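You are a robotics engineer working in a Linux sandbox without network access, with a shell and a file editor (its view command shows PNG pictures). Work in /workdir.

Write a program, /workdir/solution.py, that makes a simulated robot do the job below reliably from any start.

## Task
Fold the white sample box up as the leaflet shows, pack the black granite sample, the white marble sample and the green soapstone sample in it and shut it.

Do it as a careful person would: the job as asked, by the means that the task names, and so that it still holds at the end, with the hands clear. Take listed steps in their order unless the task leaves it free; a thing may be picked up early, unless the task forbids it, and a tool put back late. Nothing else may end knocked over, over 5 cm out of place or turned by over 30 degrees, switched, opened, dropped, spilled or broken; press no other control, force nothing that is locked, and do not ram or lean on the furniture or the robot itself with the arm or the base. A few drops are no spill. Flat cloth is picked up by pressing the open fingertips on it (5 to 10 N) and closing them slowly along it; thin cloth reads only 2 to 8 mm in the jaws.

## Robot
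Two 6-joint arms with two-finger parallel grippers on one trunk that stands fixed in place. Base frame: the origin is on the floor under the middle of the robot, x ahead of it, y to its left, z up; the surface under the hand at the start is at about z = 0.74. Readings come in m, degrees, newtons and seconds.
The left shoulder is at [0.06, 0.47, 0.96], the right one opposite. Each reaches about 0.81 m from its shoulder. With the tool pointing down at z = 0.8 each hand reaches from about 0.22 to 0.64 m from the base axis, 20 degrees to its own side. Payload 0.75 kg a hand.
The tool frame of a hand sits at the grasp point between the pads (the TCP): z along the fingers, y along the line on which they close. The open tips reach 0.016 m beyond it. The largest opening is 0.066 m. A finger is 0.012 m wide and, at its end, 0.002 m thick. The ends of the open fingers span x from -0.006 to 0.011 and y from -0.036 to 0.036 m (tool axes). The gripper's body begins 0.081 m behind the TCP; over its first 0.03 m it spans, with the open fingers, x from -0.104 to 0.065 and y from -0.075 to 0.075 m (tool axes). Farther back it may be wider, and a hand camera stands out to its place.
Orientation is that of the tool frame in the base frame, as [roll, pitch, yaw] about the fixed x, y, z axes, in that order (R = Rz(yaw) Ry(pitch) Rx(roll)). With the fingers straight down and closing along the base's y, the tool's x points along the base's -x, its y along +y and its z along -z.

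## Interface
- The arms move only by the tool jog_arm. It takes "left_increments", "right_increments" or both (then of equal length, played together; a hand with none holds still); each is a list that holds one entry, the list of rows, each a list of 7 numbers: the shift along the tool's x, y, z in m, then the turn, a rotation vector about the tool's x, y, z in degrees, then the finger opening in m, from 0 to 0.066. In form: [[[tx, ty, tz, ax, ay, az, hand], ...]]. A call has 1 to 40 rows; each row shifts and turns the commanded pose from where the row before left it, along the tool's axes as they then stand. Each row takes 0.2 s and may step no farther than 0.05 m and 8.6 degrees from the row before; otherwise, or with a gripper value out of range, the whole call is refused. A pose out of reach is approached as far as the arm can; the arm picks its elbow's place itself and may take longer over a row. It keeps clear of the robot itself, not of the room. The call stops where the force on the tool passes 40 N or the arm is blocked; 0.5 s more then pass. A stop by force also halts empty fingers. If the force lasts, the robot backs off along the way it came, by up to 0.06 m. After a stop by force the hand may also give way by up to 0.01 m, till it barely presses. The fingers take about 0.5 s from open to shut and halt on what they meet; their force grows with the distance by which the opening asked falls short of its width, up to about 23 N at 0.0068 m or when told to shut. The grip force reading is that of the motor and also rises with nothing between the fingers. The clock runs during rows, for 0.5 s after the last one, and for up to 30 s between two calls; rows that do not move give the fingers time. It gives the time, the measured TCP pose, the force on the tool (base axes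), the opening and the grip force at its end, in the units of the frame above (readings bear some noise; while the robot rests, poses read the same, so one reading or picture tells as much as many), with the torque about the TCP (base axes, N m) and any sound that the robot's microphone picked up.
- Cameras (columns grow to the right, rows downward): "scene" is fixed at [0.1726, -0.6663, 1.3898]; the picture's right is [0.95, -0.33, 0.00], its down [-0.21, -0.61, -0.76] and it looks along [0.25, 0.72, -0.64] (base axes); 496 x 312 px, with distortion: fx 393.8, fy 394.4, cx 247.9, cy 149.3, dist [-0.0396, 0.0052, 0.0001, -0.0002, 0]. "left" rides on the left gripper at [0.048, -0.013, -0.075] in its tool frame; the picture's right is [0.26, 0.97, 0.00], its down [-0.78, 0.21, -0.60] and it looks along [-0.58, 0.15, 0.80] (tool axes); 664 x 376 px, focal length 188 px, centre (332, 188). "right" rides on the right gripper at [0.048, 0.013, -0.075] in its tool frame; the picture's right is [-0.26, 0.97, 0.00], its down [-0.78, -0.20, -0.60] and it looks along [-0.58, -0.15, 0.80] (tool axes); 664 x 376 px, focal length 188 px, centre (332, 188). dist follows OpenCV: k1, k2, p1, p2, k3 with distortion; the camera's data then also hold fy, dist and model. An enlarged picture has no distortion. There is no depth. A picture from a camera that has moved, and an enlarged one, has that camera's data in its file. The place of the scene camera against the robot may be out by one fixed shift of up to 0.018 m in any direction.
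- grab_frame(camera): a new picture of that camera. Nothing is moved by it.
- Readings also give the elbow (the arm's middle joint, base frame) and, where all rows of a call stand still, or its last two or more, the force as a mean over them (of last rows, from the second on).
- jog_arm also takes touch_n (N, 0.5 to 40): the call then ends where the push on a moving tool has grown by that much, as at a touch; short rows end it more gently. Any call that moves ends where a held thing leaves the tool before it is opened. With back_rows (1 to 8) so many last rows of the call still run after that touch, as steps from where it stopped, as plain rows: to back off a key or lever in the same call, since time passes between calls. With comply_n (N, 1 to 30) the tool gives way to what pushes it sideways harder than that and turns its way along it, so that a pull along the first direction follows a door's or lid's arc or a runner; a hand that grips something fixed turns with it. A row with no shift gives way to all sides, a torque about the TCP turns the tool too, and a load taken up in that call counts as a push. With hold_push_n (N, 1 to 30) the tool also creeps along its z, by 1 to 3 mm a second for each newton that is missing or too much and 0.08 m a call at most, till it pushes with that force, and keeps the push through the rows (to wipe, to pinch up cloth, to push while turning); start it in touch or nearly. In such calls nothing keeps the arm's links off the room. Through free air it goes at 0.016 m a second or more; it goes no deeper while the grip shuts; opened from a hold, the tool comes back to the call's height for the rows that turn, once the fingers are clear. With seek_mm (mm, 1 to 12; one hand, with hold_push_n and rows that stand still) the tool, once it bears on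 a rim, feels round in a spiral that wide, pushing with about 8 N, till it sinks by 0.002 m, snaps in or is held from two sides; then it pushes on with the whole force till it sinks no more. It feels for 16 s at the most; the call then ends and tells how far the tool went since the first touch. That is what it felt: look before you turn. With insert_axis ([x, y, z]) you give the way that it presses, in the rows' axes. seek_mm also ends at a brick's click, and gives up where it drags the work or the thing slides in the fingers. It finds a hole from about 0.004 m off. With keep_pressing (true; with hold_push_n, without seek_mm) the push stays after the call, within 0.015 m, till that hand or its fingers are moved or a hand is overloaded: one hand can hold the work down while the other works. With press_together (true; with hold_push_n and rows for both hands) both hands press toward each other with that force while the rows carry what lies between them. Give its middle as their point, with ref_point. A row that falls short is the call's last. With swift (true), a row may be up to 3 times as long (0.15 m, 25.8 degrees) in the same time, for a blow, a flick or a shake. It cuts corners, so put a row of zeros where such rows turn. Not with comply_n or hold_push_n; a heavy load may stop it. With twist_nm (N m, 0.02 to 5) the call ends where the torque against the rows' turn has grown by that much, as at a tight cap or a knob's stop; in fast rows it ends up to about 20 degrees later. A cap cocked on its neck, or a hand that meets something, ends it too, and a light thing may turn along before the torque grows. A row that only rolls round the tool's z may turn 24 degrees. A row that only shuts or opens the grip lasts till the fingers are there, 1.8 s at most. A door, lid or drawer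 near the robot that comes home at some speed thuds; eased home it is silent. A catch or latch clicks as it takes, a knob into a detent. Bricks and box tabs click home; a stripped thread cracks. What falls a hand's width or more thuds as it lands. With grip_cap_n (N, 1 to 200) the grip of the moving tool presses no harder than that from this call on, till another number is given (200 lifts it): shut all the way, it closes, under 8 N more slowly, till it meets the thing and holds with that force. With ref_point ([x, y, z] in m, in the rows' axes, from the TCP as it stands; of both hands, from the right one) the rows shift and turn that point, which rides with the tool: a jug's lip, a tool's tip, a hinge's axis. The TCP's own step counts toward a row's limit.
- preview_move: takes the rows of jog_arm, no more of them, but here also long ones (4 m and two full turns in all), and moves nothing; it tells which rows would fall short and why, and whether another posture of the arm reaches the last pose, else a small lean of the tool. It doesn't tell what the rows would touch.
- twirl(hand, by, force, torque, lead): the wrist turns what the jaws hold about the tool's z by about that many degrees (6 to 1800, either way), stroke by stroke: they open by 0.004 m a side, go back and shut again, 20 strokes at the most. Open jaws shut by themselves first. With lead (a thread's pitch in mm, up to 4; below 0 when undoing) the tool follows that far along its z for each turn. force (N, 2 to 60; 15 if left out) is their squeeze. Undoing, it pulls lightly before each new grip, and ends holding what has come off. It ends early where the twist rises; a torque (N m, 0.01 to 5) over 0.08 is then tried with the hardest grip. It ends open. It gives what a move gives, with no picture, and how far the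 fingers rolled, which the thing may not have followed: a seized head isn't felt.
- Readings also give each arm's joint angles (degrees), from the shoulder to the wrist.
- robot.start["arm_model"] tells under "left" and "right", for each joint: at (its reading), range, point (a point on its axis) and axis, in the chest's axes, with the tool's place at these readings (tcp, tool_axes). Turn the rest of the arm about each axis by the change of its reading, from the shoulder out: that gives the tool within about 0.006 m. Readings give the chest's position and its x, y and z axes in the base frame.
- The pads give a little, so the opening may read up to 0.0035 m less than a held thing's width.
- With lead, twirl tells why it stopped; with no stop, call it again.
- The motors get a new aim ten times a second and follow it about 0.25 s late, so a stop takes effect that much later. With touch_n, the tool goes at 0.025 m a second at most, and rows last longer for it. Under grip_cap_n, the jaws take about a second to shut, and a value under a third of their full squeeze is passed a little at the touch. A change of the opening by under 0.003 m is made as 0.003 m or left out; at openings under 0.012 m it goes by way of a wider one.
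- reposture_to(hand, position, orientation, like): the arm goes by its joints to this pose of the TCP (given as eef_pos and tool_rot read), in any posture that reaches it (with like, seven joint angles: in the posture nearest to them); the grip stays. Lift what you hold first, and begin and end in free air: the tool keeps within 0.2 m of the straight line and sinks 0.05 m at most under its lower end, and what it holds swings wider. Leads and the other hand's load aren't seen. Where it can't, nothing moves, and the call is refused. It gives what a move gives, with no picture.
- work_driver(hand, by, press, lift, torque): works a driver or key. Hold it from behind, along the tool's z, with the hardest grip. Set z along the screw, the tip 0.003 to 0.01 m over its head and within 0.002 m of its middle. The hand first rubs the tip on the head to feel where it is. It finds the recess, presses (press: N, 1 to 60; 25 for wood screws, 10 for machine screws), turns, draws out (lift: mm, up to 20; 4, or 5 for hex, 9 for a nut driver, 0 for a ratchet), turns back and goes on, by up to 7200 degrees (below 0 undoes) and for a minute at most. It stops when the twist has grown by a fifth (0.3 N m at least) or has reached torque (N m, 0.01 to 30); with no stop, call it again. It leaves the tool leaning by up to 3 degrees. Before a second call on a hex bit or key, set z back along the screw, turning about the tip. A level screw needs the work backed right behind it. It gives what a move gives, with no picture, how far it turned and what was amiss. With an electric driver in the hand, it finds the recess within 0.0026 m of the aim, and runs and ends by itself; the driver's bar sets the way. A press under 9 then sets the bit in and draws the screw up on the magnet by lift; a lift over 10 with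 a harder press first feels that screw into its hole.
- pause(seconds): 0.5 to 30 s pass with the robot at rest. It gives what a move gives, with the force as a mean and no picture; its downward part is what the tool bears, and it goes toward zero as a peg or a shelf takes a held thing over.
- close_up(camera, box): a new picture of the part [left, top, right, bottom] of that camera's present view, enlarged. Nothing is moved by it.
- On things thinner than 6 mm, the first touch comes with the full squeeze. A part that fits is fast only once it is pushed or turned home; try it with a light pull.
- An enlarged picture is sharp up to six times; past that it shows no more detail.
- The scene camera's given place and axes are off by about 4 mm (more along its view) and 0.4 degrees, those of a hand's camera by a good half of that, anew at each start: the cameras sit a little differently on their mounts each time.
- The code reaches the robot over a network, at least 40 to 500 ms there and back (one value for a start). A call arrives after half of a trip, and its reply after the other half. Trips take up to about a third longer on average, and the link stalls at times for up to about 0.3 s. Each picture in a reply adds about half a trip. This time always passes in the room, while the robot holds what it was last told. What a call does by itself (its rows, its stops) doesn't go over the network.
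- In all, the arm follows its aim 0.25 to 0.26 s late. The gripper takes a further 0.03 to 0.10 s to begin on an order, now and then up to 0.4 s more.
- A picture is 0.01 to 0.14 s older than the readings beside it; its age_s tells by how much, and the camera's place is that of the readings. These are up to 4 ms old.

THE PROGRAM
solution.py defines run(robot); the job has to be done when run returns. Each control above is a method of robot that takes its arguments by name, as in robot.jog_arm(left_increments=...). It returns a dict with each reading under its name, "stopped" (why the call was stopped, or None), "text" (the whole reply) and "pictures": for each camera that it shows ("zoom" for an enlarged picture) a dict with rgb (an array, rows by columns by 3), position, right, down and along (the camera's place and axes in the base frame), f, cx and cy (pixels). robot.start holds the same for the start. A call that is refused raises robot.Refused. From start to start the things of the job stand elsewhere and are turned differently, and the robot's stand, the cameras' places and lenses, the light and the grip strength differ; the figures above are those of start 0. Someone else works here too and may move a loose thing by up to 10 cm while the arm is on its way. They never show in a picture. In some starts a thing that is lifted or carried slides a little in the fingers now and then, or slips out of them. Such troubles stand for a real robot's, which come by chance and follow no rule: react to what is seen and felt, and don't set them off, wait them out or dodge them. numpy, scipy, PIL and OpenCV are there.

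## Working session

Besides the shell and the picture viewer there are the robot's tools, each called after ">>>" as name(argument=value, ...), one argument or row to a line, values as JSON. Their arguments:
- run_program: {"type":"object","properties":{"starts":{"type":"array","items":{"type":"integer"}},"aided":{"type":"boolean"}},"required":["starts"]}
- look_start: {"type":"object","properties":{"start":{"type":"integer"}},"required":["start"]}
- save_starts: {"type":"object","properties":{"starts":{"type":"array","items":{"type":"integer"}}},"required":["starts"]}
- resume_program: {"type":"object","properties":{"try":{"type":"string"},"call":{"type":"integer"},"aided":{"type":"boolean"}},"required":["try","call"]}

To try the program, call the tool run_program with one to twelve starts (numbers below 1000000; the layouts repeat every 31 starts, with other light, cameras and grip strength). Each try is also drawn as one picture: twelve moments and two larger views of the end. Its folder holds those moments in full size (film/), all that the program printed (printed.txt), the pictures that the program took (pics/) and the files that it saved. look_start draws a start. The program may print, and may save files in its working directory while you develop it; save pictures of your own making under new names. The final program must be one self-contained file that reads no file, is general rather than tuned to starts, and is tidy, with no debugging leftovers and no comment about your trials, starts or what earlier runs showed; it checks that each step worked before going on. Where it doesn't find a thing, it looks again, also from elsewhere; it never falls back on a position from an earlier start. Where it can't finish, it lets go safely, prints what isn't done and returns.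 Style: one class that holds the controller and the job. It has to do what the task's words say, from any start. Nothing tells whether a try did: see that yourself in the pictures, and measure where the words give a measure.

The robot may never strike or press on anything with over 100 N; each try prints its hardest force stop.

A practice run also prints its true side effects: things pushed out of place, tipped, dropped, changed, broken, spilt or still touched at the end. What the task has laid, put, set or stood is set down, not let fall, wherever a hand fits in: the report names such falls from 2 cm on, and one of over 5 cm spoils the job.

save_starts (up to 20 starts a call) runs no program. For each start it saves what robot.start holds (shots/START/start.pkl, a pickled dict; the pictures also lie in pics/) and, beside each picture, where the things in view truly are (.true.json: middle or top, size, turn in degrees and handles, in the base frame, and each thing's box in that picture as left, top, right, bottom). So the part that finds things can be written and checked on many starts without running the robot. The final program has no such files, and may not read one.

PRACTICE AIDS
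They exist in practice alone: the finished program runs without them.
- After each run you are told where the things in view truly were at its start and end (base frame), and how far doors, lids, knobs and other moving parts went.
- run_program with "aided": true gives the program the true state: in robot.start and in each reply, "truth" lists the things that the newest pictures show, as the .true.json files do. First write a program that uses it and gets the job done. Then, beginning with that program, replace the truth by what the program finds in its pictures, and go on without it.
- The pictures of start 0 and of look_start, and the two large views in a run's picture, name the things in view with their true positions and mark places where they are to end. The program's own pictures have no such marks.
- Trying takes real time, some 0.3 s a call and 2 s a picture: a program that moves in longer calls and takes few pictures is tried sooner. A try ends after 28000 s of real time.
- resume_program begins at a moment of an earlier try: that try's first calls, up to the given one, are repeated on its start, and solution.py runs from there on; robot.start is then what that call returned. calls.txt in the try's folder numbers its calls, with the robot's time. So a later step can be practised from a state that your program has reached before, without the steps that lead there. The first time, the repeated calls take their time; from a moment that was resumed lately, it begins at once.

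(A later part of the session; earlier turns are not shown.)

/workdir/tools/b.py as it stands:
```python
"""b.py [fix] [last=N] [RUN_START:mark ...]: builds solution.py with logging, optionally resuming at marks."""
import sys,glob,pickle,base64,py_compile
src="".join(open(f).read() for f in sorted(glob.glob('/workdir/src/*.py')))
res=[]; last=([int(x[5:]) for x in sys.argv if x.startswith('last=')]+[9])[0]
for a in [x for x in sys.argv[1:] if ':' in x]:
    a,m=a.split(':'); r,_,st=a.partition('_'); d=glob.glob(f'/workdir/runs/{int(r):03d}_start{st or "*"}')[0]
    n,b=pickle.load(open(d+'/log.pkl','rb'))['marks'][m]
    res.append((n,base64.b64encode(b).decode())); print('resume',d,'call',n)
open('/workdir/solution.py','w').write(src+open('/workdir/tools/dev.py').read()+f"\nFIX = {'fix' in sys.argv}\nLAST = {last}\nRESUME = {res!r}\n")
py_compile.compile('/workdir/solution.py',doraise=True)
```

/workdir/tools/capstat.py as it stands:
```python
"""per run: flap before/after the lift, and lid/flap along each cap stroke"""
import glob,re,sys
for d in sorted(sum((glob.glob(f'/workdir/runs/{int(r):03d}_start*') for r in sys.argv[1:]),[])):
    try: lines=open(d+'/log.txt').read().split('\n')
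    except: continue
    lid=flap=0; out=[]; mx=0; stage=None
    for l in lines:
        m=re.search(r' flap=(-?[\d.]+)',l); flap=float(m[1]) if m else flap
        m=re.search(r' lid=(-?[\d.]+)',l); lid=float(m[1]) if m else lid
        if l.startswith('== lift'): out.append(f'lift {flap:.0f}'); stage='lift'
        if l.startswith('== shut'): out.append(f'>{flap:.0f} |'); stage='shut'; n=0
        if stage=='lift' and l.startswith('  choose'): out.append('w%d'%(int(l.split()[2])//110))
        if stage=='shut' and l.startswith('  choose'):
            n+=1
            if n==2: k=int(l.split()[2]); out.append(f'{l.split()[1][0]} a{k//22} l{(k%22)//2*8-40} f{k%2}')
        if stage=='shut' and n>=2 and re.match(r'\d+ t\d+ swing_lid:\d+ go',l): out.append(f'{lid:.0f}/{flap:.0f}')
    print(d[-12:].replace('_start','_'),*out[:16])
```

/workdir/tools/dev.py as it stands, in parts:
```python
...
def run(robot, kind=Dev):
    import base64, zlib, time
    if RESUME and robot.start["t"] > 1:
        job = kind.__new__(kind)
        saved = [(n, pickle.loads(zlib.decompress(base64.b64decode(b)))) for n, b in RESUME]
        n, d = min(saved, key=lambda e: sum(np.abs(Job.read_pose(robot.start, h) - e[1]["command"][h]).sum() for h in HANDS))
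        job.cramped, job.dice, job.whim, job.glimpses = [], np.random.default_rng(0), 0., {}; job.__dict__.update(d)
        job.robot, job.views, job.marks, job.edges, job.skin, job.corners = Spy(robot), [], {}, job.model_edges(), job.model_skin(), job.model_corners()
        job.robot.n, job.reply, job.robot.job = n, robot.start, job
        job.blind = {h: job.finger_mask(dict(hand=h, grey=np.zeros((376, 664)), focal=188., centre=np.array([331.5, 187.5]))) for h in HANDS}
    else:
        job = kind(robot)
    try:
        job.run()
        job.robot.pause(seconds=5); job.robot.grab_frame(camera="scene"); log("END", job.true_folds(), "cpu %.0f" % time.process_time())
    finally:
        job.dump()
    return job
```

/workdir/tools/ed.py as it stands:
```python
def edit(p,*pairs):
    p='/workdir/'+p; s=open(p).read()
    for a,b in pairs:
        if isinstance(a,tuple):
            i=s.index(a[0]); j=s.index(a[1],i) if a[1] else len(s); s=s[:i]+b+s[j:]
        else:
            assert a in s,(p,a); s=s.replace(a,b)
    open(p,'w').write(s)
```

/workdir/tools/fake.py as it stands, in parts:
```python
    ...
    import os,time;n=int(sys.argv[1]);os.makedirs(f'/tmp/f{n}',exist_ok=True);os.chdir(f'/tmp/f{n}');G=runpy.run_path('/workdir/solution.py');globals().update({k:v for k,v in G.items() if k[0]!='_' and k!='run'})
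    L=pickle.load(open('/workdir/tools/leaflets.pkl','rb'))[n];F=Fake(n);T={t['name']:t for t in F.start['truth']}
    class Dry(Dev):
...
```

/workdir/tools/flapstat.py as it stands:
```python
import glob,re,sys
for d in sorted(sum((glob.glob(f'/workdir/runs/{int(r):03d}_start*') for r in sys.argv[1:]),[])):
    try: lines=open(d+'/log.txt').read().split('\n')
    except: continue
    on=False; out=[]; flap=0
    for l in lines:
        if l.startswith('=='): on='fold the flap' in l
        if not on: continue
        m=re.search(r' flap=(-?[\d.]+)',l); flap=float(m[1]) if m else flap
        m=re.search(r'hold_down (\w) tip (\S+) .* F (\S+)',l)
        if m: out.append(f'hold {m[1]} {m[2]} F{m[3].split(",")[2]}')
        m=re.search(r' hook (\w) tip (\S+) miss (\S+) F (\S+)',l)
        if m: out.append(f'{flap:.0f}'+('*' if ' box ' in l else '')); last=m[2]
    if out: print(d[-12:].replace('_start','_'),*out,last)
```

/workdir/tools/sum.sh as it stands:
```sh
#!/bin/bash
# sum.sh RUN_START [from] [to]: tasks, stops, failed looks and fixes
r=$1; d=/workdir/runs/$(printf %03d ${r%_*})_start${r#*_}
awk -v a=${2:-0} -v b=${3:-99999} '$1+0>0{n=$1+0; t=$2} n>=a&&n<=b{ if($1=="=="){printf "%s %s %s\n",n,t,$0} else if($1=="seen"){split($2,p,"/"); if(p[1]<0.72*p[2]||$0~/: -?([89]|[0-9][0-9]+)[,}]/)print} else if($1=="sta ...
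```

```bash
cd /workdir; python3 - <<'E'
import sys; sys.path.insert(0,'/workdir/tools')
from ed import edit
edit('tools/b.py',('LAST = {last}\\n','LAST = {last}\\nSTAGE = {([int(x[6:]) for x in sys.argv if x.startswith(\'stage=\')]+[9])[0]}\\n'))
edit('tools/dev.py',('job.__dict__.update(d)','job.__dict__.update(d); job.stage = min(job.stage, STAGE)'))
E
python3 tools/b.py; python3 tools/fake.py 3 | tail -1 | cut -c1-200; python3 tools/b.py stage=4 67_193:391 67_214:374 67_194:353 67_182:310 65_128:395; tail -4 solution.py | cut -c1-80
```

```text
3 cpu 54 t 1080 moves 5 drags 4 tight [-2.2, 1.9, 0.7, 0.9, 1.5]
resume /workdir/runs/067_start193 call 391
resume /workdir/runs/067_start214 call 374
resume /workdir/runs/067_start194 call 353
resume /workdir/runs/067_start182 call 310
resume /workdir/runs/065_start128 call 395
FIX = False
LAST = 9
STAGE = 4
RESUME = [(391, 'eJztvXk8lV3bP0ymSFIkTSpJSFKmwl6nMUIhKqnIPM9TGUrGSBKSJJkiipAk215
```

```bash
cd /workdir; ls; wc -l solution.py src/*; cat src/60_job.py
```

```text
__pycache__
pics
runs
shots
solution.py
src
src_before_tidy
src_ctx7
src_v61
src_v66
start0
tools
view
  2600 solution.py
   226 src/00_head.py
   193 src/10_arm.py
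   294 src/20_see.py
   222 src/25_find.py
   193 src/30_plan.py
   213 src/35_look.py
   684 src/40_fold.py
   269 src/50_pack.py
   174 src/60_job.py
  5068 total

    # ---------------------------------------------------------------- the job

    def work(self, *tasks):
        """Takes steps toward the first task that is not done, until all are.

        A task is what it is for, a test that is given the number of steps taken toward it, and the step, likewise.
        Repeated steps are made in other ways, and in the end with the empty box at another place.
        """
        taken = collections.Counter()
        while todo := [task for task in tasks if not task[1](taken[task[0]])]:
            what, _, step = todo[0]
            if taken[what] == MOST_TRIES:
                raise Trouble(f"failed to {what}")
            log("==", what, taken[what])
            self.cramped, self.whim = self.cramped if taken[what] else [], 2 * MM * min(taken[what], 2)
            if taken[what] == 3 and not self.packed:
                self.cramped.append(self.state[BOX_AT:BOX_AT + 3].copy())
            try:
                step(taken[what])
            except Upset as upset:
                log("UPSET", upset)
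                self.recover()
            taken[what] += 1

    def folding(self, name, least, step, gauge=None):
        """The task of folding a panel until it rests beyond an angle; a little less will do after repeated tries."""
        return (f"fold the {name}", lambda tries: self.fold(gauge or name) > least - 2 * max(tries - 1, 0),
                lambda _: step(name))

    def free_hands(self):
        """Sets down or lets go of whatever the hands hold, and takes them clear of the box and of each other."""
        (holder, hold), self.holding = self.holding or (None, None), None
        if holder:
            with contextlib.suppress(Trouble):
                self.move(holder, [hold] * 2, push=-0.7 * HOLD_DOWN * EZ)
        first, second = sorted(HANDS, key=lambda h: h == holder)
        for hand in (first, second, first):
            with contextlib.suppress(Trouble):
                if self.holds_stone(hand):
                    self.move(hand, raised(self.tool(hand), 6 * MM - self.tip_height(hand)), 0.005, touch_n=10)
            with contextlib.suppress(Trouble):
                self.set_gap(hand, min(OPEN, self.opening(hand) + 0.012 * self.grips(hand)), grip_cap_n=200)
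                if self.tip_height(hand) < 0.085:
                    self.move(hand, self.way_up(hand, self.tool(hand), 0.1 - self.tip_height(hand)), 0.012)
        for hand in HANDS:
            own, others = self.arm_points(hand), self.others(hand)
            aside = frame(origin=0.05 * unit((own.mean(0) - others.mean(0)) * (1, 1, 0))) @ self.tool(hand)
            close = np.linalg.norm(own[:, None] - others, axis=-1).min() < 0.06
            if close and self.room(hand, aside[None], self.gap[hand], self.card_points())[0] > 0:
                with contextlib.suppress(Trouble):
                    self.move(hand, aside, 0.015)

    def recover(self):
        """After a stroke went wrong: frees the hands and sees how things stand."""
        for _ in range(3):
            self.free_hands()
            for name, pose in self.stones.items():
                self.stones[name] = flat_frame(*pose[:2, 3], np.arctan2(pose[1, 0], pose[0, 0]),
                                               min(pose[2, 3], TABLE + 0.012))
            hand = min(HANDS, key=lambda h: np.linalg.norm(self.tool(h)[:2, 3] - self.box()[:2, 3]))
            with contextlib.suppress(Upset):
                return self.survey(hand)
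        raise Trouble("the hands keep being stopped")

    def raise_panel(self, name):
        """Bends a panel's edge off the table, unless it is so already, and folds the panel."""
        if self.edge_height(name) < 6 * MM:
            self.pinch(name)
        if self.edge_height(name) > 5 * MM:
            self.hook(name)

    def raising_strokes(self, name):
        """The strokes that it takes to fold a flat panel."""
        bent = dict(top=3, inner=7) if name == "inner" else {name: 12}
        return [self.supposing(bent, self.lift_stroke, name), self.pinch_stroke(name)]

    @staticmethod
    def helping(what, step, needless=lambda: False):
        """A task that only eases later ones: it is done once, and given up after two tries."""
        ended = []
        return what, lambda tries: ended or tries > 1 or needless(), lambda _: ended.append(step())

    def preparing(self, strokes):
        """The task of sliding the box to where the strokes that a function gives are easy."""
        return self.helping("place the box", lambda: self.station(strokes()))

    def raise_sides(self):
        """Step 2 of the leaflet, the easier side first."""
        def ease(name):
            worth = min(self.prospects(stroke, np.eye(4)[None])[0] for stroke in self.raising_strokes(name))
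            return worth + self.crease(name)[0, 3]

        first, second = sorted(SIDES, key=ease, reverse=True)
        self.work(self.folding(first, 77, self.raise_panel))
        self.work(self.preparing(lambda: self.raising_strokes(second)), self.folding(second, 77, self.raise_panel))

    def fold_ears(self):
        """Step 3: the four ears."""
        self.work(self.preparing(lambda: [self.ear_stroke(name) for name in FRONT_EARS + BACK_EARS]),
                  *(self.folding(name, 68, self.poke) for name in FRONT_EARS + BACK_EARS))

    def lock_front(self):
        """Steps 4 to 6: the front wall goes up, its inner wall over the ears, and the tabs into their slots."""
        def tucked(_):
            return self.clicks > 0 or self.fold("front") > 80 and self.fold("top") + self.fold("inner") > 165

        def click(tries):
            if tries and not self.clicks:
                self.reseat()
            self.press_tabs((0, 0, 60, -60, 0)[tries])

        self.work(self.folding("inner", 36, self.raise_panel, "front"),
                  ("tuck the inner wall down", tucked, lambda _: self.tuck()),
                  ("click the tabs home", lambda tries: tries > 0 and self.clicks >= 2 - (tries > 2), click))

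    def crease_lid(self):
        """Folds the back ears, the wings and the flap so far in that they clear the walls when the lid comes over."""
        self.work(*(self.folding(name, 88, self.poke) for name in BACK_EARS))
        self.work(self.preparing(lambda: sum(map(self.raising_strokes, WINGS + ("flap",)), [])),
                  *(self.folding(name, 88, self.raise_panel) for name in WINGS),
                  self.folding("flap", 40, self.raise_panel),
                  ("crease the flap", lambda tries: tries > 2 or self.fold("flap") > 62 - 3 * tries,
                   lambda _: self.hook("flap")))

    def pack_stones(self):
        """Packs the samples in the order in which the task names them."""
        def closing_strokes():
            berths = zip(("green", "black", "white"), sorted(BERTHS, key=lambda berth: self.spot(berth, 0, 0)[0]))
            return [self.supposing(dict(back=17), self.lid_stroke), self.flap_stroke(),
                    self.cap_stroke(OTHER[self.lid_hand()]), *(self.packing_stroke(*pair) for pair in berths)]

        for name in STONES:
            if name not in self.stones:
                self.find_stone(name)
        self.work(self.preparing(closing_strokes))
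        for name in STONES:
            self.pack_stone(name)

    def pack_stone(self, name):
        """Packs a sample; one that lies awkwardly is fetched to a better place first."""
        def packed(_=None):
            return name in self.packed

        self.work(self.helping(f"fetch the {STONES[name]}", lambda: self.fetch(name),
                               lambda: packed() or self.handy(name)),
                  (f"pack the {STONES[name]}", packed, lambda _: self.pack(name)))

    def shut_lid(self):
        """Steps 7 to 9: the back wall goes up and the lid over, with its wings and its flap inside."""
        self.work(("lift the lid", lambda _: self.fold("back") > 9, lambda _: self.lift_lid()),
                  ("shut the lid", lambda _: self.is_shut(), lambda _: self.shut()))

    def stages(self):
        return [("find the things", self.find_everything), ("raise the sides", self.raise_sides),
                ("fold the ears in", self.fold_ears), ("lock the front wall", self.lock_front),
                ("fold the wings and the flap", self.crease_lid), ("pack the samples", self.pack_stones),
                ("shut the lid", self.shut_lid)]

    def run(self):
        """Does the stages in their order, says what came of it and takes the hands away."""
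        stages = self.stages()
        try:
            while stages:
                stages[0][1]()
                del stages[0]
        except (Trouble, self.robot.Refused) as trouble:
            print(f"Not done: {', '.join(what for what, _ in stages)} ({trouble}).")
            self.free_hands()
        else:
            print("The box is folded, packed and shut.")
        for hand in HANDS:
            with contextlib.suppress(Trouble):
                self.park(hand)
```

```bash
cd /workdir; cat tools/b.py; cat tools/final.py
```

```text
"""b.py [fix] [last=N] [RUN_START:mark ...]: builds solution.py with logging, optionally resuming at marks."""
import sys,glob,pickle,base64,py_compile
src="".join(open(f).read() for f in sorted(glob.glob('/workdir/src/*.py')))
res=[]; last=([int(x[5:]) for x in sys.argv if x.startswith('last=')]+[9])[0]
for a in [x for x in sys.argv[1:] if ':' in x]:
    a,m=a.split(':'); r,_,st=a.partition('_'); d=glob.glob(f'/workdir/runs/{int(r):03d}_start{st or "*"}')[0]
    n,b=pickle.load(open(d+'/log.pkl','rb'))['marks'][m]
    res.append((n,base64.b64encode(b).decode())); print('resume',d,'call',n)
open('/workdir/solution.py','w').write(src+open('/workdir/tools/dev.py').read()+f"\nFIX = {'fix' in sys.argv}\nLAST = {last}\nSTAGE = {([int(x[6:]) for x in sys.argv if x.startswith('stage=')]+[9])[0]}\nRESUME = {res!r}\n")
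py_compile.compile('/workdir/solution.py',doraise=True)
"""Builds the final solution.py: the sources without their logging."""
import glob,py_compile,re
lines=[l for f in sorted(glob.glob('/workdir/src/*.py')) for l in open(f) if not l.lstrip().startswith('log(')]
src="".join(lines).rstrip('\n')+'\n\n\ndef run(robot):\n    Job(robot).run()\n'
src=re.sub(r'([^\n])\n(    # -{20})',r'\1\n\n\2',src)
open('/workdir/solution.py','w').write(src); py_compile.compile('/workdir/solution.py',doraise=True)
print(src.count('\n'),'lines; long:',sum(len(l)>120 for l in src.split('\n')), 'log:', len(re.findall(r'[^.]\blog\(',src)))
```

>>> resume_program(
  try="067_start193",
  call=391,
  aided=true,
)

```text
start 193: the program ran to its end; ended at 1194 s after 133 calls; force stops 1, the hardest at 40 N; side effects: none; picture: runs/068_start193/film.png
truly, at the start (base frame, m): white sample box middle [0.368, 0.106, 0.741], turned 146.0 degrees; black granite sample middle [0.489, 0.392, 0.749], turned 154.0 degrees; white sample box inside top [0.367, 0.104, 0.743], turned 146.0 degrees; white marble sample middle [0.349, 0.346, 0.749], turned -96.0 degrees; green soapstone sample middle [0.317, -0.328, 0.749], turned 23.0 degrees; white sample box back wall middle [0.314, 0.028, 0.741], turned to -0.0 degrees (shut 90.0, open 0.0); white sample box left back ear middle [0.425, -0.047, 0.741], turned to 0.0 degrees (shut 90.0, open 0.0); white sample box lid middle [0.264, -0.045, 0.741], turned to -0.0 degrees (shut 90.0, open 0.0); white sample box left lid wing middle [0.365, -0.118, 0.741], turned to 0.0 degrees (shut 90.0, open 0.0); white sample box left side middle [0.478, 0.03, 0.741], turned to 0.0 degrees (shut 90.0, open 0.0); white sample box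 inner wall middle [0.45, 0.226, 0.741], turned to -0.0 degrees (shut 90.0, open 0.0); white sample box lid flap middle [0.216, -0.115, 0.741], turned to 0.0 degrees (shut 90.0, open 0.0); white sample box right front ear middle [0.312, 0.261, 0.741], turned to -0.0 degrees (shut 90.0, open 0.0); white sample box wall top middle [0.436, 0.205, 0.741], turned to -0.0 degrees (shut 90.0, open 0.0); white sample box right back ear middle [0.204, 0.104, 0.741], turned to 0.0 degrees (shut 90.0, open 0.0); white sample box front wall middle [0.421, 0.184, 0.741], turned to -0.0 degrees (shut 90.0, open 0.0)
truly, at the end (base frame, m): white sample box inside top [0.406, 0.047, 0.743], turned -174.0 degrees; white sample box wall top middle [0.398, 0.117, 0.787], turned to 89.9 degrees (shut 90.0, open 0.0); white sample box front wall middle [0.398, 0.12, 0.764], turned to 89.3 degrees (shut 90.0, open 0.0); white sample box lid flap middle [0.399, 0.109, 0.764], turned to 85.2 degrees (shut 90.0, open 0.0); white sample box lid middle [0.407, 0.042, 0.784], turned to 94.4 degrees (shut 90.0, open 0.0); white sample box right side middle [0.295, 0.036, 0.764], turned to 89.8 degrees (shut 90.0, open 0.0); white sample box back wall middle [0.414, -0.023, 0.764], turned to 87.5 degrees (shut 90.0, open 0.0); white sample box left side middle [0.517, 0.061, 0.764], turned to 89.8 degrees (shut 90.0, open 0.0)
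truly, parts that move: white sample box back wall turns from 90 (shut) to 0 (open) degrees: -0 at the start, -0.5 to 90.7 on the way, 87.5 at the end; white sample box left back ear turns from 90 (shut) to 0 (open) degrees: 0 at the start, -77.8 to 172 on the way, 90.8 at the end; white sample box lid turns from 90 (shut) to 0 (open) degrees: -0 at the start, -1.7 to 94.4 on the way, 94.4 at the end; white sample box left lid wing turns from 90 (shut) to 0 (open) degrees: 0 at the start, 0 to 172 on the way, 99.3 at the end; white sample box left side turns from 90 (shut) to 0 (open) degrees: 0 at the start, 0 to 160.6 on the way, 89.8 at the end; white sample box inner wall turns from 90 (shut) to 0 (open) degrees: -0 at the start, -0 to 110.9 on the way, 89.2 at the end; white sample box lid flap turns from 90 (shut) to 0 (open) degrees: 0 at the start, 0 to 132.1 on the way, 85.2 at the end; white sample box right front ear turns from 90 (shut) to 0 (open) degrees: -0 at the start, -42.7 to 169.4 on the way, 89.6 at the end
The box is folded, packed and shut.
```

>>> resume_program(
  try="067_start182",
  call=310,
  aided=true,
)

```text
start 182: the program ran to its end; ended at 1076 s after 145 calls; force stops 0; side effects: none; picture: runs/069_start182/film.png
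truly, at the start (base frame, m): white sample box middle [0.442, 0.129, 0.741], turned 173.0 degrees; black granite sample middle [0.345, 0.429, 0.749], turned -80.0 degrees; white sample box inside top [0.442, 0.128, 0.743], turned 173.0 degrees; white marble sample middle [0.473, 0.453, 0.749], turned -103.0 degrees; green soapstone sample middle [0.317, -0.305, 0.749], turned -23.0 degrees; white sample box right lid wing middle [0.298, -0.041, 0.741], turned to 0.0 degrees (shut 90.0, open 0.0); white sample box lid middle [0.421, -0.053, 0.741], turned to -0.0 degrees (shut 90.0, open 0.0); white sample box right back ear middle [0.298, 0.052, 0.741], turned to 0.0 degrees (shut 90.0, open 0.0); white sample box back wall middle [0.431, 0.036, 0.741], turned to -0.0 degrees (shut 90.0, open 0.0); white sample box lid flap middle [0.411, -0.137, 0.741], turned to 0.0 degrees (shut 90.0, open 0.0); white sample box right front ear middle [0.32, 0.241, 0.741], turned to -0.0 degrees (shut 90.0, open 0.0); white sample box inner wall middle [0.459, 0.274, 0.741], turned to 0.0 degrees (shut 90.0, open 0.0); white sample box right side middle [0.309, 0.145, 0.741], turned to 0.0 degrees (shut 90.0, open 0.0); white sample box wall top middle [0.456, 0.249, 0.741], turned to -0.0 degrees (shut 90.0, open 0.0); white sample box left lid wing middle [0.544, -0.07, 0.741], turned to 0.0 degrees (shut 90.0, open 0.0); white sample box front wall middle [0.453, 0.223, 0.741], turned to -0.0 degrees (shut 90.0, open 0.0)
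truly, at the end (base frame, m): white sample box inside top [0.385, 0.046, 0.743], turned -160.0 degrees; white sample box wall top middle [0.361, 0.112, 0.787], turned to 89.1 degrees (shut 90.0, open 0.0); white sample box front wall middle [0.36, 0.115, 0.764], turned to 89.3 degrees (shut 90.0, open 0.0); white sample box lid flap middle [0.364, 0.104, 0.767], turned to 86.2 degrees (shut 90.0, open 0.0); white sample box lid middle [0.387, 0.041, 0.786], turned to 93.3 degrees (shut 90.0, open 0.0); white sample box left lid wing middle [0.484, 0.079, 0.769], turned to 100.2 degrees (shut 90.0, open 0.0); white sample box left side middle [0.49, 0.086, 0.764], turned to 89.4 degrees (shut 90.0, open 0.0); white sample box right lid wing middle [0.288, 0.008, 0.769], turned to 99.7 degrees (shut 90.0, open 0.0); white sample box right side middle [0.28, 0.009, 0.764], turned to 89.4 degrees (shut 90.0, open 0.0); white sample box back wall middle [0.41, -0.021, 0.764], turned to 87.3 degrees (shut 90.0, open 0.0)
truly, parts that move: white sample box right lid wing turns from 90 (shut) to 0 (open) degrees: 0 at the start, 0 to 172 on the way, 99.7 at the end; white sample box lid turns from 90 (shut) to 0 (open) degrees: -0 at the start, -1.5 to 93.4 on the way, 93.3 at the end; white sample box right back ear turns from 90 (shut) to 0 (open) degrees: 0 at the start, -73.9 to 172 on the way, 89.6 at the end; white sample box back wall turns from 90 (shut) to 0 (open) degrees: -0 at the start, -0.4 to 90.7 on the way, 87.3 at the end; white sample box lid flap turns from 90 (shut) to 0 (open) degrees: 0 at the start, 0 to 126.8 on the way, 86.2 at the end; white sample box right front ear turns from 90 (shut) to 0 (open) degrees: -0 at the start, -73.9 to 170.9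 on the way, 89.6 at the end; white sample box inner wall turns from 90 (shut) to 0 (open) degrees: 0 at the start, 0 to 109.2 on the way, 90 at the end; white sample box right side turns from 90 (shut) to 0 (open) degrees: 0 at the start, 0 to 159.4 on the way, 89.4 at the end
The box is folded, packed and shut.
```

```bash
cd /workdir; python3 tools/flapstat.py 68; python3 tools/capstat.py 68; bash tools/sum.sh 68_193 | cut -c1-200 | head -50; cat src/50_pack.py
```

```text
068_193 lift 75 w2 >64 | l a0 l-24 f0 66/64 66/64 66/79 66/99 71/112 75/113 78/113 76/97 79/97
 == place the box 0;
 station [457.5 57. 177.1] [460. 50. 159.] -1.00 5.64
 seen 24/31 v0 [-2.6 0.6 0.4] {top: -8, inner: 8}
 seen 154/159 v1 [-2.7 0.9 0.4] {top: -8, inner: 8}
405 t940 == crease the flap 0;
 seen 56/56 v2 [-3.4 1.1 0.2] {top: -8, inner: 8}
 seen 162/173 v3 [-1.6 1. 0.2] {top: -8, inner: 8}
419 t969 == place the box 0;
 station [460.4 50. 159.2] [400. 50. 187.] 2.80 4.85
 seen 27/28 v4 [-4.8 2.4 0.5] {top: -8, inner: 8}
 seen 110/118 v5 [-3.1 2. -0.1] {top: -8, inner: 8}
431 t1000 == pack the black granite sample 0;
 seen 0/0 v6 [-3.1 2. -0.1] {top: -8, inner: 8}
 stone err [-7.5 3.5 0. ] -1
 seen 42/43 v7 [-4.2 1.7 -0.2] {top: -8, inner: 8}
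445 t1026 == pack the white marble sample 0;
 seen 0/0 v8 [-4.2 1.7 -0.2] {top: -8, inner: 8}
 stone err [-7.5 2.5 0. ] 0
 seen 60/63 v9 [-5. 5. -0.3] {top: -8, inner: 8}
459 t1052 == pack the green soapstone sample 0;
 seen 0/0 v10 [-5. 5. -0.3] {top: -8, inner: 8}
 stone err [-2.5 3. 0. ] 0
 seen 72/73 v11 [-4.4 4.1 0.1] {top: -8, inner: 8}
474 t1080 == lift the lid 0;
 seen 64/64 v12 [-4.3 3.2 -0.2] {top: -8, inner: 8}
 seen 115/123 v13 [-4.6 2.7 0.6] {top: -8, inner: 8}
488 t1110 == shut the lid 0;
 seen 8/19 v14 [-2.6 3.9 0.7] {top: -8, inner: 8, flap: 4}
 seen 38/39 v15 [-4.3 4.2 0.6] {top: -8, inner: 8, flap: 3}
 seen 83/95 v16 [1.5 1.1 0.2] {top: -8, inner: 8, flap: -21, back earR: 3}
END {front: 89.3, top: 89.9, back: 87.5, lid: 94.4, flap: 85.2, sideR: 89.8, sideL: 89.8} cpu 27

    # ---------------------------------------------------------------- packing

    def grip_stroke(self, name, places, rolls=(0,)):
        """The ways to take a stone by its long faces and to set it down in one of some poses, each with its cost."""
        stone, ways, cost = self.stones[name], [], []
        for lean, roll, flip, (place, price) in itertools.product(range(-40, 41, 8), rolls, (1, -1), places):
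            axes = turn(EX * roll * DEG) @ turn(EY * lean * DEG) @ np.c_[-flip * EX, flip * EY, -EZ]
            grip = self.poses_at(np.array([0, 0, -2 * MM]), axes)
            taken, placed = stone @ grip, place @ grip
            ways.append([raised(taken, 0.06), taken, raised(taken, CARRY), raised(placed, CARRY), placed,
                         raised(placed, 0.06)])
            cost.append((0.1 * abs(lean) + 0.5 * abs(roll)) * MM + price)
        return dict(ways=np.array(ways), cost=np.array(cost), gaps=[OPEN, OPEN, 0.05, 0.05, 0.054, 0.054],
                    folds=[{}] * 6, touched=(name, *self.packed), fixed=3)

    def packing_stroke(self, name, berth=None):
        """A stone goes into a berth of the box; if none is given, into the one that suits it."""
        x = (self.berth_for(name) if berth is None else berth) * MM
        return self.grip_stroke(name, [(self.box() @ flat_frame(x, y, yaw, CARD + STONE[2] / 2), 0.2 * abs(y))
                                       for yaw in (np.pi / 2, -np.pi / 2) for y in (0, 8 * MM, -8 * MM)])

    def fetching_stroke(self, name):
        """A stone goes to a free spot on its side of the table, where it is easy to take from above."""
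        stone, poses = self.stones[name], self.panel_poses()
        things = np.vstack([carry(poses[panel], self.skin[panel]) for panel in NAMES]
                           + [self.card_points(without=(name,))])[:, :2]
        best = np.array([0.42, np.copysign(0.33, stone[1, 3])])
        spots = best + np.array(list(itertools.product((0, -0.06, 0.06), (0, -0.08, 0.08))))
        crowding = np.maximum(0.1 - np.linalg.norm(spots[:, None] - things, axis=-1).min(1), 0)
        prices = 0.5 * crowding + 0.01 * np.linalg.norm(spots - best, axis=1)
        yaw = np.arctan2(stone[1, 0], stone[0, 0])
        places = [(flat_frame(*spots[k], yaw + swing * DEG, TABLE + STONE[2] / 2), prices[k])
                  for k in np.argsort(prices)[:3] for swing in (0, 40, -40)]
        return self.grip_stroke(name, places, (0, 5, -5, 10, -10))

    def take_contents_along(self):
        """Keeps the packed stones' poses in step with that of the box."""
        self.stones.update({name: self.box() @ inside for name, inside in self.packed.items()})

    def berth_for(self, name):
        """The berth for a stone that suits it and the stones that are still to come."""
        waiting = [name] + [other for other in self.stones if other != name and other not in self.packed]
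        free = [berth for berth in BERTHS
                if all(abs(berth - inside[0, 3] / MM) > 50 for inside in self.packed.values())]
        if len(free) < len(waiting):
            raise Trouble(f"there is no room in the box for the {STONES[name]}")
        merit = {}
        for stone, berth in itertools.product(waiting, free):
            stroke = self.packing_stroke(stone, berth)
            room = np.array([self.reach(hand, stroke["ways"]) for hand in HANDS])
            merit[stone, berth] = np.max(np.minimum(room, AMPLE) - stroke["cost"] - 0.02 * (room < 0))
        return max(itertools.permutations(free, len(waiting)),
                   key=lambda berths: sum(map(merit.get, zip(waiting, berths))) + 1 * MM * (berths[0] == 0))[0]

    def handy(self, name):
        """Whether a stone can be packed straight from where it lies."""
        return self.choose(self.packing_stroke(name))[3] >= LEAST_ROOM

    def carry_stone(self, name, hand, grip, path, step, push=STONE_WEIGHT * EZ):
        """Moves a hand with a stone, whose pose in the hand is grip, and feels whether it is still there."""
        try:
            if self.holds_stone(hand):
                self.move(hand, path, step, push=push)
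        finally:
            self.stones[name] = self.tool(hand) @ grip
        if not self.holds_stone(hand):
            raise Upset(f"the {STONES[name]} is not in the hand")

    def take_stone(self, name, hand, poses):
        """Grips a stone and carries it, level, until it is above its goal. Returns its pose in the hand."""
        self.move(hand, poses[:2], 0.012, free=True)
        if self.miss(hand, poses[1])[2] > 7 * MM:
            raise Upset(f"a finger has landed on the {STONES[name]}")
        self.settle(hand, poses[1], 2 * MM)
        self.move(hand, [poses[1]] * 3, gap=[0.058, 0.05, 0.03])
        self.set_gap(hand, 0.03)
        grip = np.linalg.inv(poses[1]) @ self.stones[name]
        self.carry_stone(name, hand, grip, poses[2], 0.012)
        q, across = self.readings_for(hand, poses[2:4])[0], []
        for share in np.linspace(0, 1, 7)[1:]:
            pose = self.true_chain(hand, q[0] + share * (q[1] - q[0]))[0]
            swing = np.arctan2(*(pose[:3, :3] @ poses[2, :3, :3].T)[[1, 0], 0])
            across.append(frame(turn(EZ * swing) @ poses[2, :3, :3], (*pose[:2, 3], poses[3, 2, 3])))
        self.carry_stone(name, hand, grip, across, 0.025)
        return grip

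    def set_stone_down(self, name, hand, grip, down):
        """Lowers a stone and lets it go, or lifts it again if it lands too high. Tells whether it has let it go."""
        self.carry_stone(name, hand, grip, [raised(down, CARRY), raised(down, 22 * MM)], 0.01)
        down = frame(origin=-0.7 * self.miss(hand, raised(down, 22 * MM)) * (1, 1, 0)) @ down
        self.carry_stone(name, hand, grip, [raised(down, 8 * MM), down, raised(down, -1 * MM)], 0.004,
                         np.outer([STONE_WEIGHT, STONE_WEIGHT, -4], EZ))
        if self.miss(hand, down)[2] > 12 * MM:
            self.carry_stone(name, hand, grip, raised(down, CARRY), 0.012)
            return False
        self.set_gap(hand, 0.054)
        return True

    def fetch(self, name):
        """Moves a stone that lies awkwardly to a better place on the table."""
        hand, poses, _ = self.set_up(lambda: self.fetching_stroke(name), settled=True, stone=name)
        grip = self.take_stone(name, hand, poses)
        if not self.set_stone_down(name, hand, grip, poses[4]):
            raise Upset(f"the {STONES[name]} does not reach the table")
        self.stones[name] = poses[4] @ grip
        self.move(hand, [poses[4], poses[5]], 0.012, gap=OPEN)

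    def pack(self, name):
        """Carries a stone into a free berth of the box and sets it down there."""
        hand, poses, _ = self.set_up(lambda: self.packing_stroke(name), stone=name)
        berth, grip = np.linalg.inv(self.box()) @ poses[4], self.take_stone(name, hand, poses)
        for _ in range(3):
            self.doubt_box(1 * MM, 0.3 * DEG)
            if self.confirm(self.take(hand)) is None:
                self.survey(OTHER[hand], moved=True)
                self.park(OTHER[hand])
            if self.set_stone_down(name, hand, grip, self.box() @ berth):
                self.packed[name] = berth @ grip
                self.take_contents_along()
                self.move(hand, raised(self.true_chain(hand, self.goal[hand])[0], CARRY), 0.012)
                return
        raise Upset(f"the {STONES[name]} does not reach the bottom of the box")

    def holds_stone(self, hand):
        return self.grips(hand) and abs(self.opening(hand) - STONE[1]) < 6 * MM

    # ---------------------------------------------------------------- the lid

    def flap_stroke(self):
        """The fingers take the standing flap and lift the lid by it."""
        first, flap = self.fold("back"), self.fold("flap")
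        schedule = [dict(back=angle) for angle in np.linspace(first, 72, 7)]
        ways, cost = [], []
        for bend, give in ((0, 0.15), (18, 0.15), (18, 0.5)):
            panels = np.array([self.crease("flap", dict(folds, flap=flap + bend - give * (folds["back"] - first)))
                               for folds in schedule])
            for along, lean, flip in itertools.product((0, 25, -25, 50, -50), range(-45, 46, 9), (1, -1)):
                grip = self.poses_at(np.array([15, along, 0]) * MM,
                                     turn(EZ * lean * DEG) @ np.c_[flip * EY, -flip * EZ, -EX])
                back = frame(origin=0.045 * turn(EZ * lean * DEG) @ EX)
                ways.append([panels[0] @ back @ grip, *(panels @ grip), panels[-1] @ back @ grip])
                cost.append((0.05 * abs(lean) + 0.04 * abs(along) + 0.05 * bend + 2 * give) * MM)
        return dict(ways=np.array(ways), cost=np.array(cost), gaps=[0.04, 0.04] + [0.003] * 6 + [0.04],
                    folds=schedule[:1] + schedule + schedule[-1:], touched=("flap",),
                    holds=[(x, -68, 48) for x in (0, 40, -40)])

    def lift_lid(self):
        """Bends the back wall up by the lid, so that a finger fits under the lid from then on."""
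        hand, poses, stroke = self.set_up(self.flap_stroke)
        with self.stroke_by(hand, dict(back=18, lid=2, flap=self.fold("flap"))):
            self.move(hand, poses[1], 0.01, free=True)
            self.move(hand, [poses[1]] * 3, gap=[0.025, 0.01, 0.0])
            self.sweep_through(hand, poses[2:-1], [2 * EZ] * (len(poses) - 3), 0.012)
            self.set_gap(hand, 0.04)
            self.move(hand, poses[-1], 0.015)

    def lid_stroke(self):
        """The shut fingers push the lid up from behind and over, until the flap hangs just above the front wall."""
        back, lid = self.fold("back"), self.fold("lid")
        schedule = [dict(back=angle, lid=lid) for angle in self.sweep(back, 90)]
        schedule += [dict(back=90, lid=angle) for angle in np.linspace(lid, max(lid, 42), 6)[1:]]
        axes = self.attitudes(72, 12)
        axes = axes[axes[:, :, 2] @ self.box()[:3, 1] < -0.3]
        points = np.array([(np.interp(folds["back"] + folds["lid"], (30, 70, 130), (0.122, 0.108, LID_LEVER)), 0)
                           for folds in schedule])
        stroke = self.poke_stroke("lid", schedule + [dict(back=90, lid=70), dict(back=90, lid=90)],
                                  np.r_[points, points[[-1, -1]]], axes)
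        ways = stroke["ways"][:, :-2]
        ways[:, 0] = ways[:, 1]
        ways[:, 0, :3, 3] += np.interp(back, (12, 25), (0.05, 0.035)) * self.box()[:3, 1]
        count = len(schedule) + 2
        lean = axes[:, :, 2] @ self.box()[:3, :3]
        return dict(stroke, ways=ways, gaps=stroke["gaps"][:count], folds=stroke["folds"][:count],
                    cost=10 * MM * np.abs(lean[:, 1] + 0.75) + 5 * MM * np.abs(lean[:, 0]),
                    touched=("lid", "flap"), holds=[(x, -68, 48) for x in (0, 40, -40)])

    def cap_stroke(self, hand):
        """One open finger rides on the lid while the other swings the flap in and lets it go behind the front wall.

        Each key: the lid's slope and the flap's fold, where the riding finger is along and above the lid, the roll of
        the hand against the lid, and its opening.
        """
        flap = self.fold("flap")
        first = np.interp(flap, (20, 57), (123, 115))
        keys = np.array([(23, flap, first, 35, 32, 46), (23, flap, first, 5, 32, 46), (22, flap, first, 0, 32, 46),
                         (22, 70, 105, 0, 32, 46), (22, 90, 96, 0, 32, 46), (21, 108, 88, 0, 32, 46),
                         (17, 108, 88, 0, 32, 46), (12, 106, 89, 0, 32, 46),
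                         (11, 88, 91, 0, 23, 57), (10, 88, 93, 0, 8, 57),
                         (5, 86, 95, 0, 0, 30), (0, 86, 95, 0, 0, 30), (0, 86, 95, 60, 0, 30)])
        folds = [dict(back=86, lid=94 - slope, flap=angle) for slope, angle in keys[:, :2]]
        lids, gaps = np.array([self.crease("lid", fold) for fold in folds]), keys[:, 5] * MM
        rolls = Rotation.from_rotvec(np.outer(-keys[:, 4] * DEG, EY)).as_matrix()
        ways, cost = [], []
        for along, lean, flip in itertools.product((0, 25, -25), range(-40, 41, 8), (1, -1)):
            points = np.c_[keys[:, 2], np.full(len(keys), along), -1.5 - keys[:, 3]] * MM
            axes = rolls @ turn(EX * lean * DEG) @ np.c_[-flip * EY, flip * EX, EZ]
            corner = TIP + EX * 4.5 * MM * np.clip(axes[-1, 2, 0] * 8, -1, 1) - np.outer(flip * gaps / 2, EY)
            ways.append(lids @ self.poses_at(points, axes, corner))
            cost.append((0.08 * abs(lean) + 0.05 * abs(along)) * MM)
        return dict(ways=np.array(ways), cost=np.array(cost), gaps=gaps, folds=folds, touched=("lid", "flap"),
                    hands=[hand], held=3)

    def shifted(self, poses, x, y, z):
        """Poses moved along the axes of the box (mm)."""
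        return frame(origin=self.box()[:3, :3] @ (x, y, z) * MM) @ poses

    def shut(self):
        """Shuts the lid and looks whether it has stayed shut."""
        hand, poses, stroke = self.set_up(self.lid_stroke)
        ajar = [dict(back=back, lid=lid, flap=min(self.fold("flap"), 57)) for back, lid in ((52, 52), (25, 10))]
        with self.stroke_by(OTHER[hand], dict(back=88, lid=93, flap=86), *ajar):
            self.swing_lid(hand, poses, stroke)
        if not self.is_shut():
            self.survey(hand, *ajar, {name: self.fold(name) for name in ajar[0]})

    def is_shut(self):
        return self.fold("back") > 80 and self.fold("back") + self.fold("lid") > 173

    def swing_lid(self, hand, poses, stroke):
        """One hand pushes the lid over and then backs the box; the other guides the flap in and presses it home."""
        self.move(hand, poses[1], 0.012, free=True)
        self.move(hand, poses[2:-2], 0.012, push=2 * np.array(stroke["pushes"][:-2]))
        if np.linalg.norm(self.miss(hand, poses[-3])) > 25 * MM:
            self.move(hand, poses[-4:-8:-1], 0.012)
            raise Upset("the lid does not give")
        guide, axes, inward = OTHER[hand], poses[:1, :3, :3], self.box()[:3, 1]
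        trim = {h: np.zeros(3) for h in HANDS}

        def on_lid(angle, radius=LID_LEVER):
            return self.touch("lid", dict(back=89, lid=angle), np.array([radius, 0]), axes)[0][0]

        def go(goals, pushes=None, step=0.005, gap=None):
            """Moves the hands, and trims their next moves by how far they ended above or below their goals."""
            self.move_both({h: frame(origin=trim[h]) @ pose for h, pose in goals.items()}, step, {guide: gap}, pushes)
            high = {h: self.miss(h, np.reshape(pose, (-1, 4, 4))[-1])[2] for h, pose in goals.items()}
            for h in goals:
                trim[h][2] = np.clip(trim[h][2] - 0.8 * high[h], -10 * MM, 12 * MM)
            return high

        self.expect("back", 90, 1)
        self.expect("lid", stroke["folds"][-1]["lid"], 3)
        (_, hold), self.holding = self.holding, None
        self.move(guide, [hold, raised(hold, 0.01), self.shifted(hold, 0, -50, 20)], 0.012)
        for angle in (52, 61, LID_AJAR + 2):
            go({hand: on_lid(angle)})
        self.expect("lid", LID_AJAR, 2)
        _, way, stroke = self.set_up(lambda: self.cap_stroke(guide))
        go({guide: way[1]})
        go({guide: way[2]})
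        along = carry(np.linalg.inv(self.box()) @ way[2], TIP)[0] / MM
        stop = self.poses_at(self.spot(along, 75, 25), axes[0])
        behind = [self.shifted(stop, 0, 12, height) for height in (60, 0)]
        self.move(hand, [raised(on_lid(LID_AJAR), 0.015), *behind, stop], 0.015)
        force = 0
        for k, more in zip(range(3, 8), (2, 1.5, 1, 0, 0)):
            force += more
            go({guide: way[k]}, {guide: force * inward - 2 * EZ}, 0.003)
            force = np.clip(force - 0.3 * self.miss(guide, way[k]) @ inward / MM, 0, 12)
        for k in (8, 9):
            go({guide: way[k]}, {guide: -4 * EZ}, 0.003, stroke["gaps"][k])
        self.move(guide, way[10], 0.004, stroke["gaps"][10], -6 * EZ)
        for force in (5, 9, 13, 18):
            self.move(guide, [way[11]] * 2, 0.004, push=-force * EZ)
            if self.miss(guide, way[11])[2] < 0:
                break
        self.move(hand, [self.shifted(stop, 0, 20, 0), self.shifted(stop, 0, 40, 60)], 0.012)
        self.move(guide, [way[11], raised(way[11], 0.02)], 0.004)
        self.move(guide, raised(way[11], 0.1), 0.012)
```

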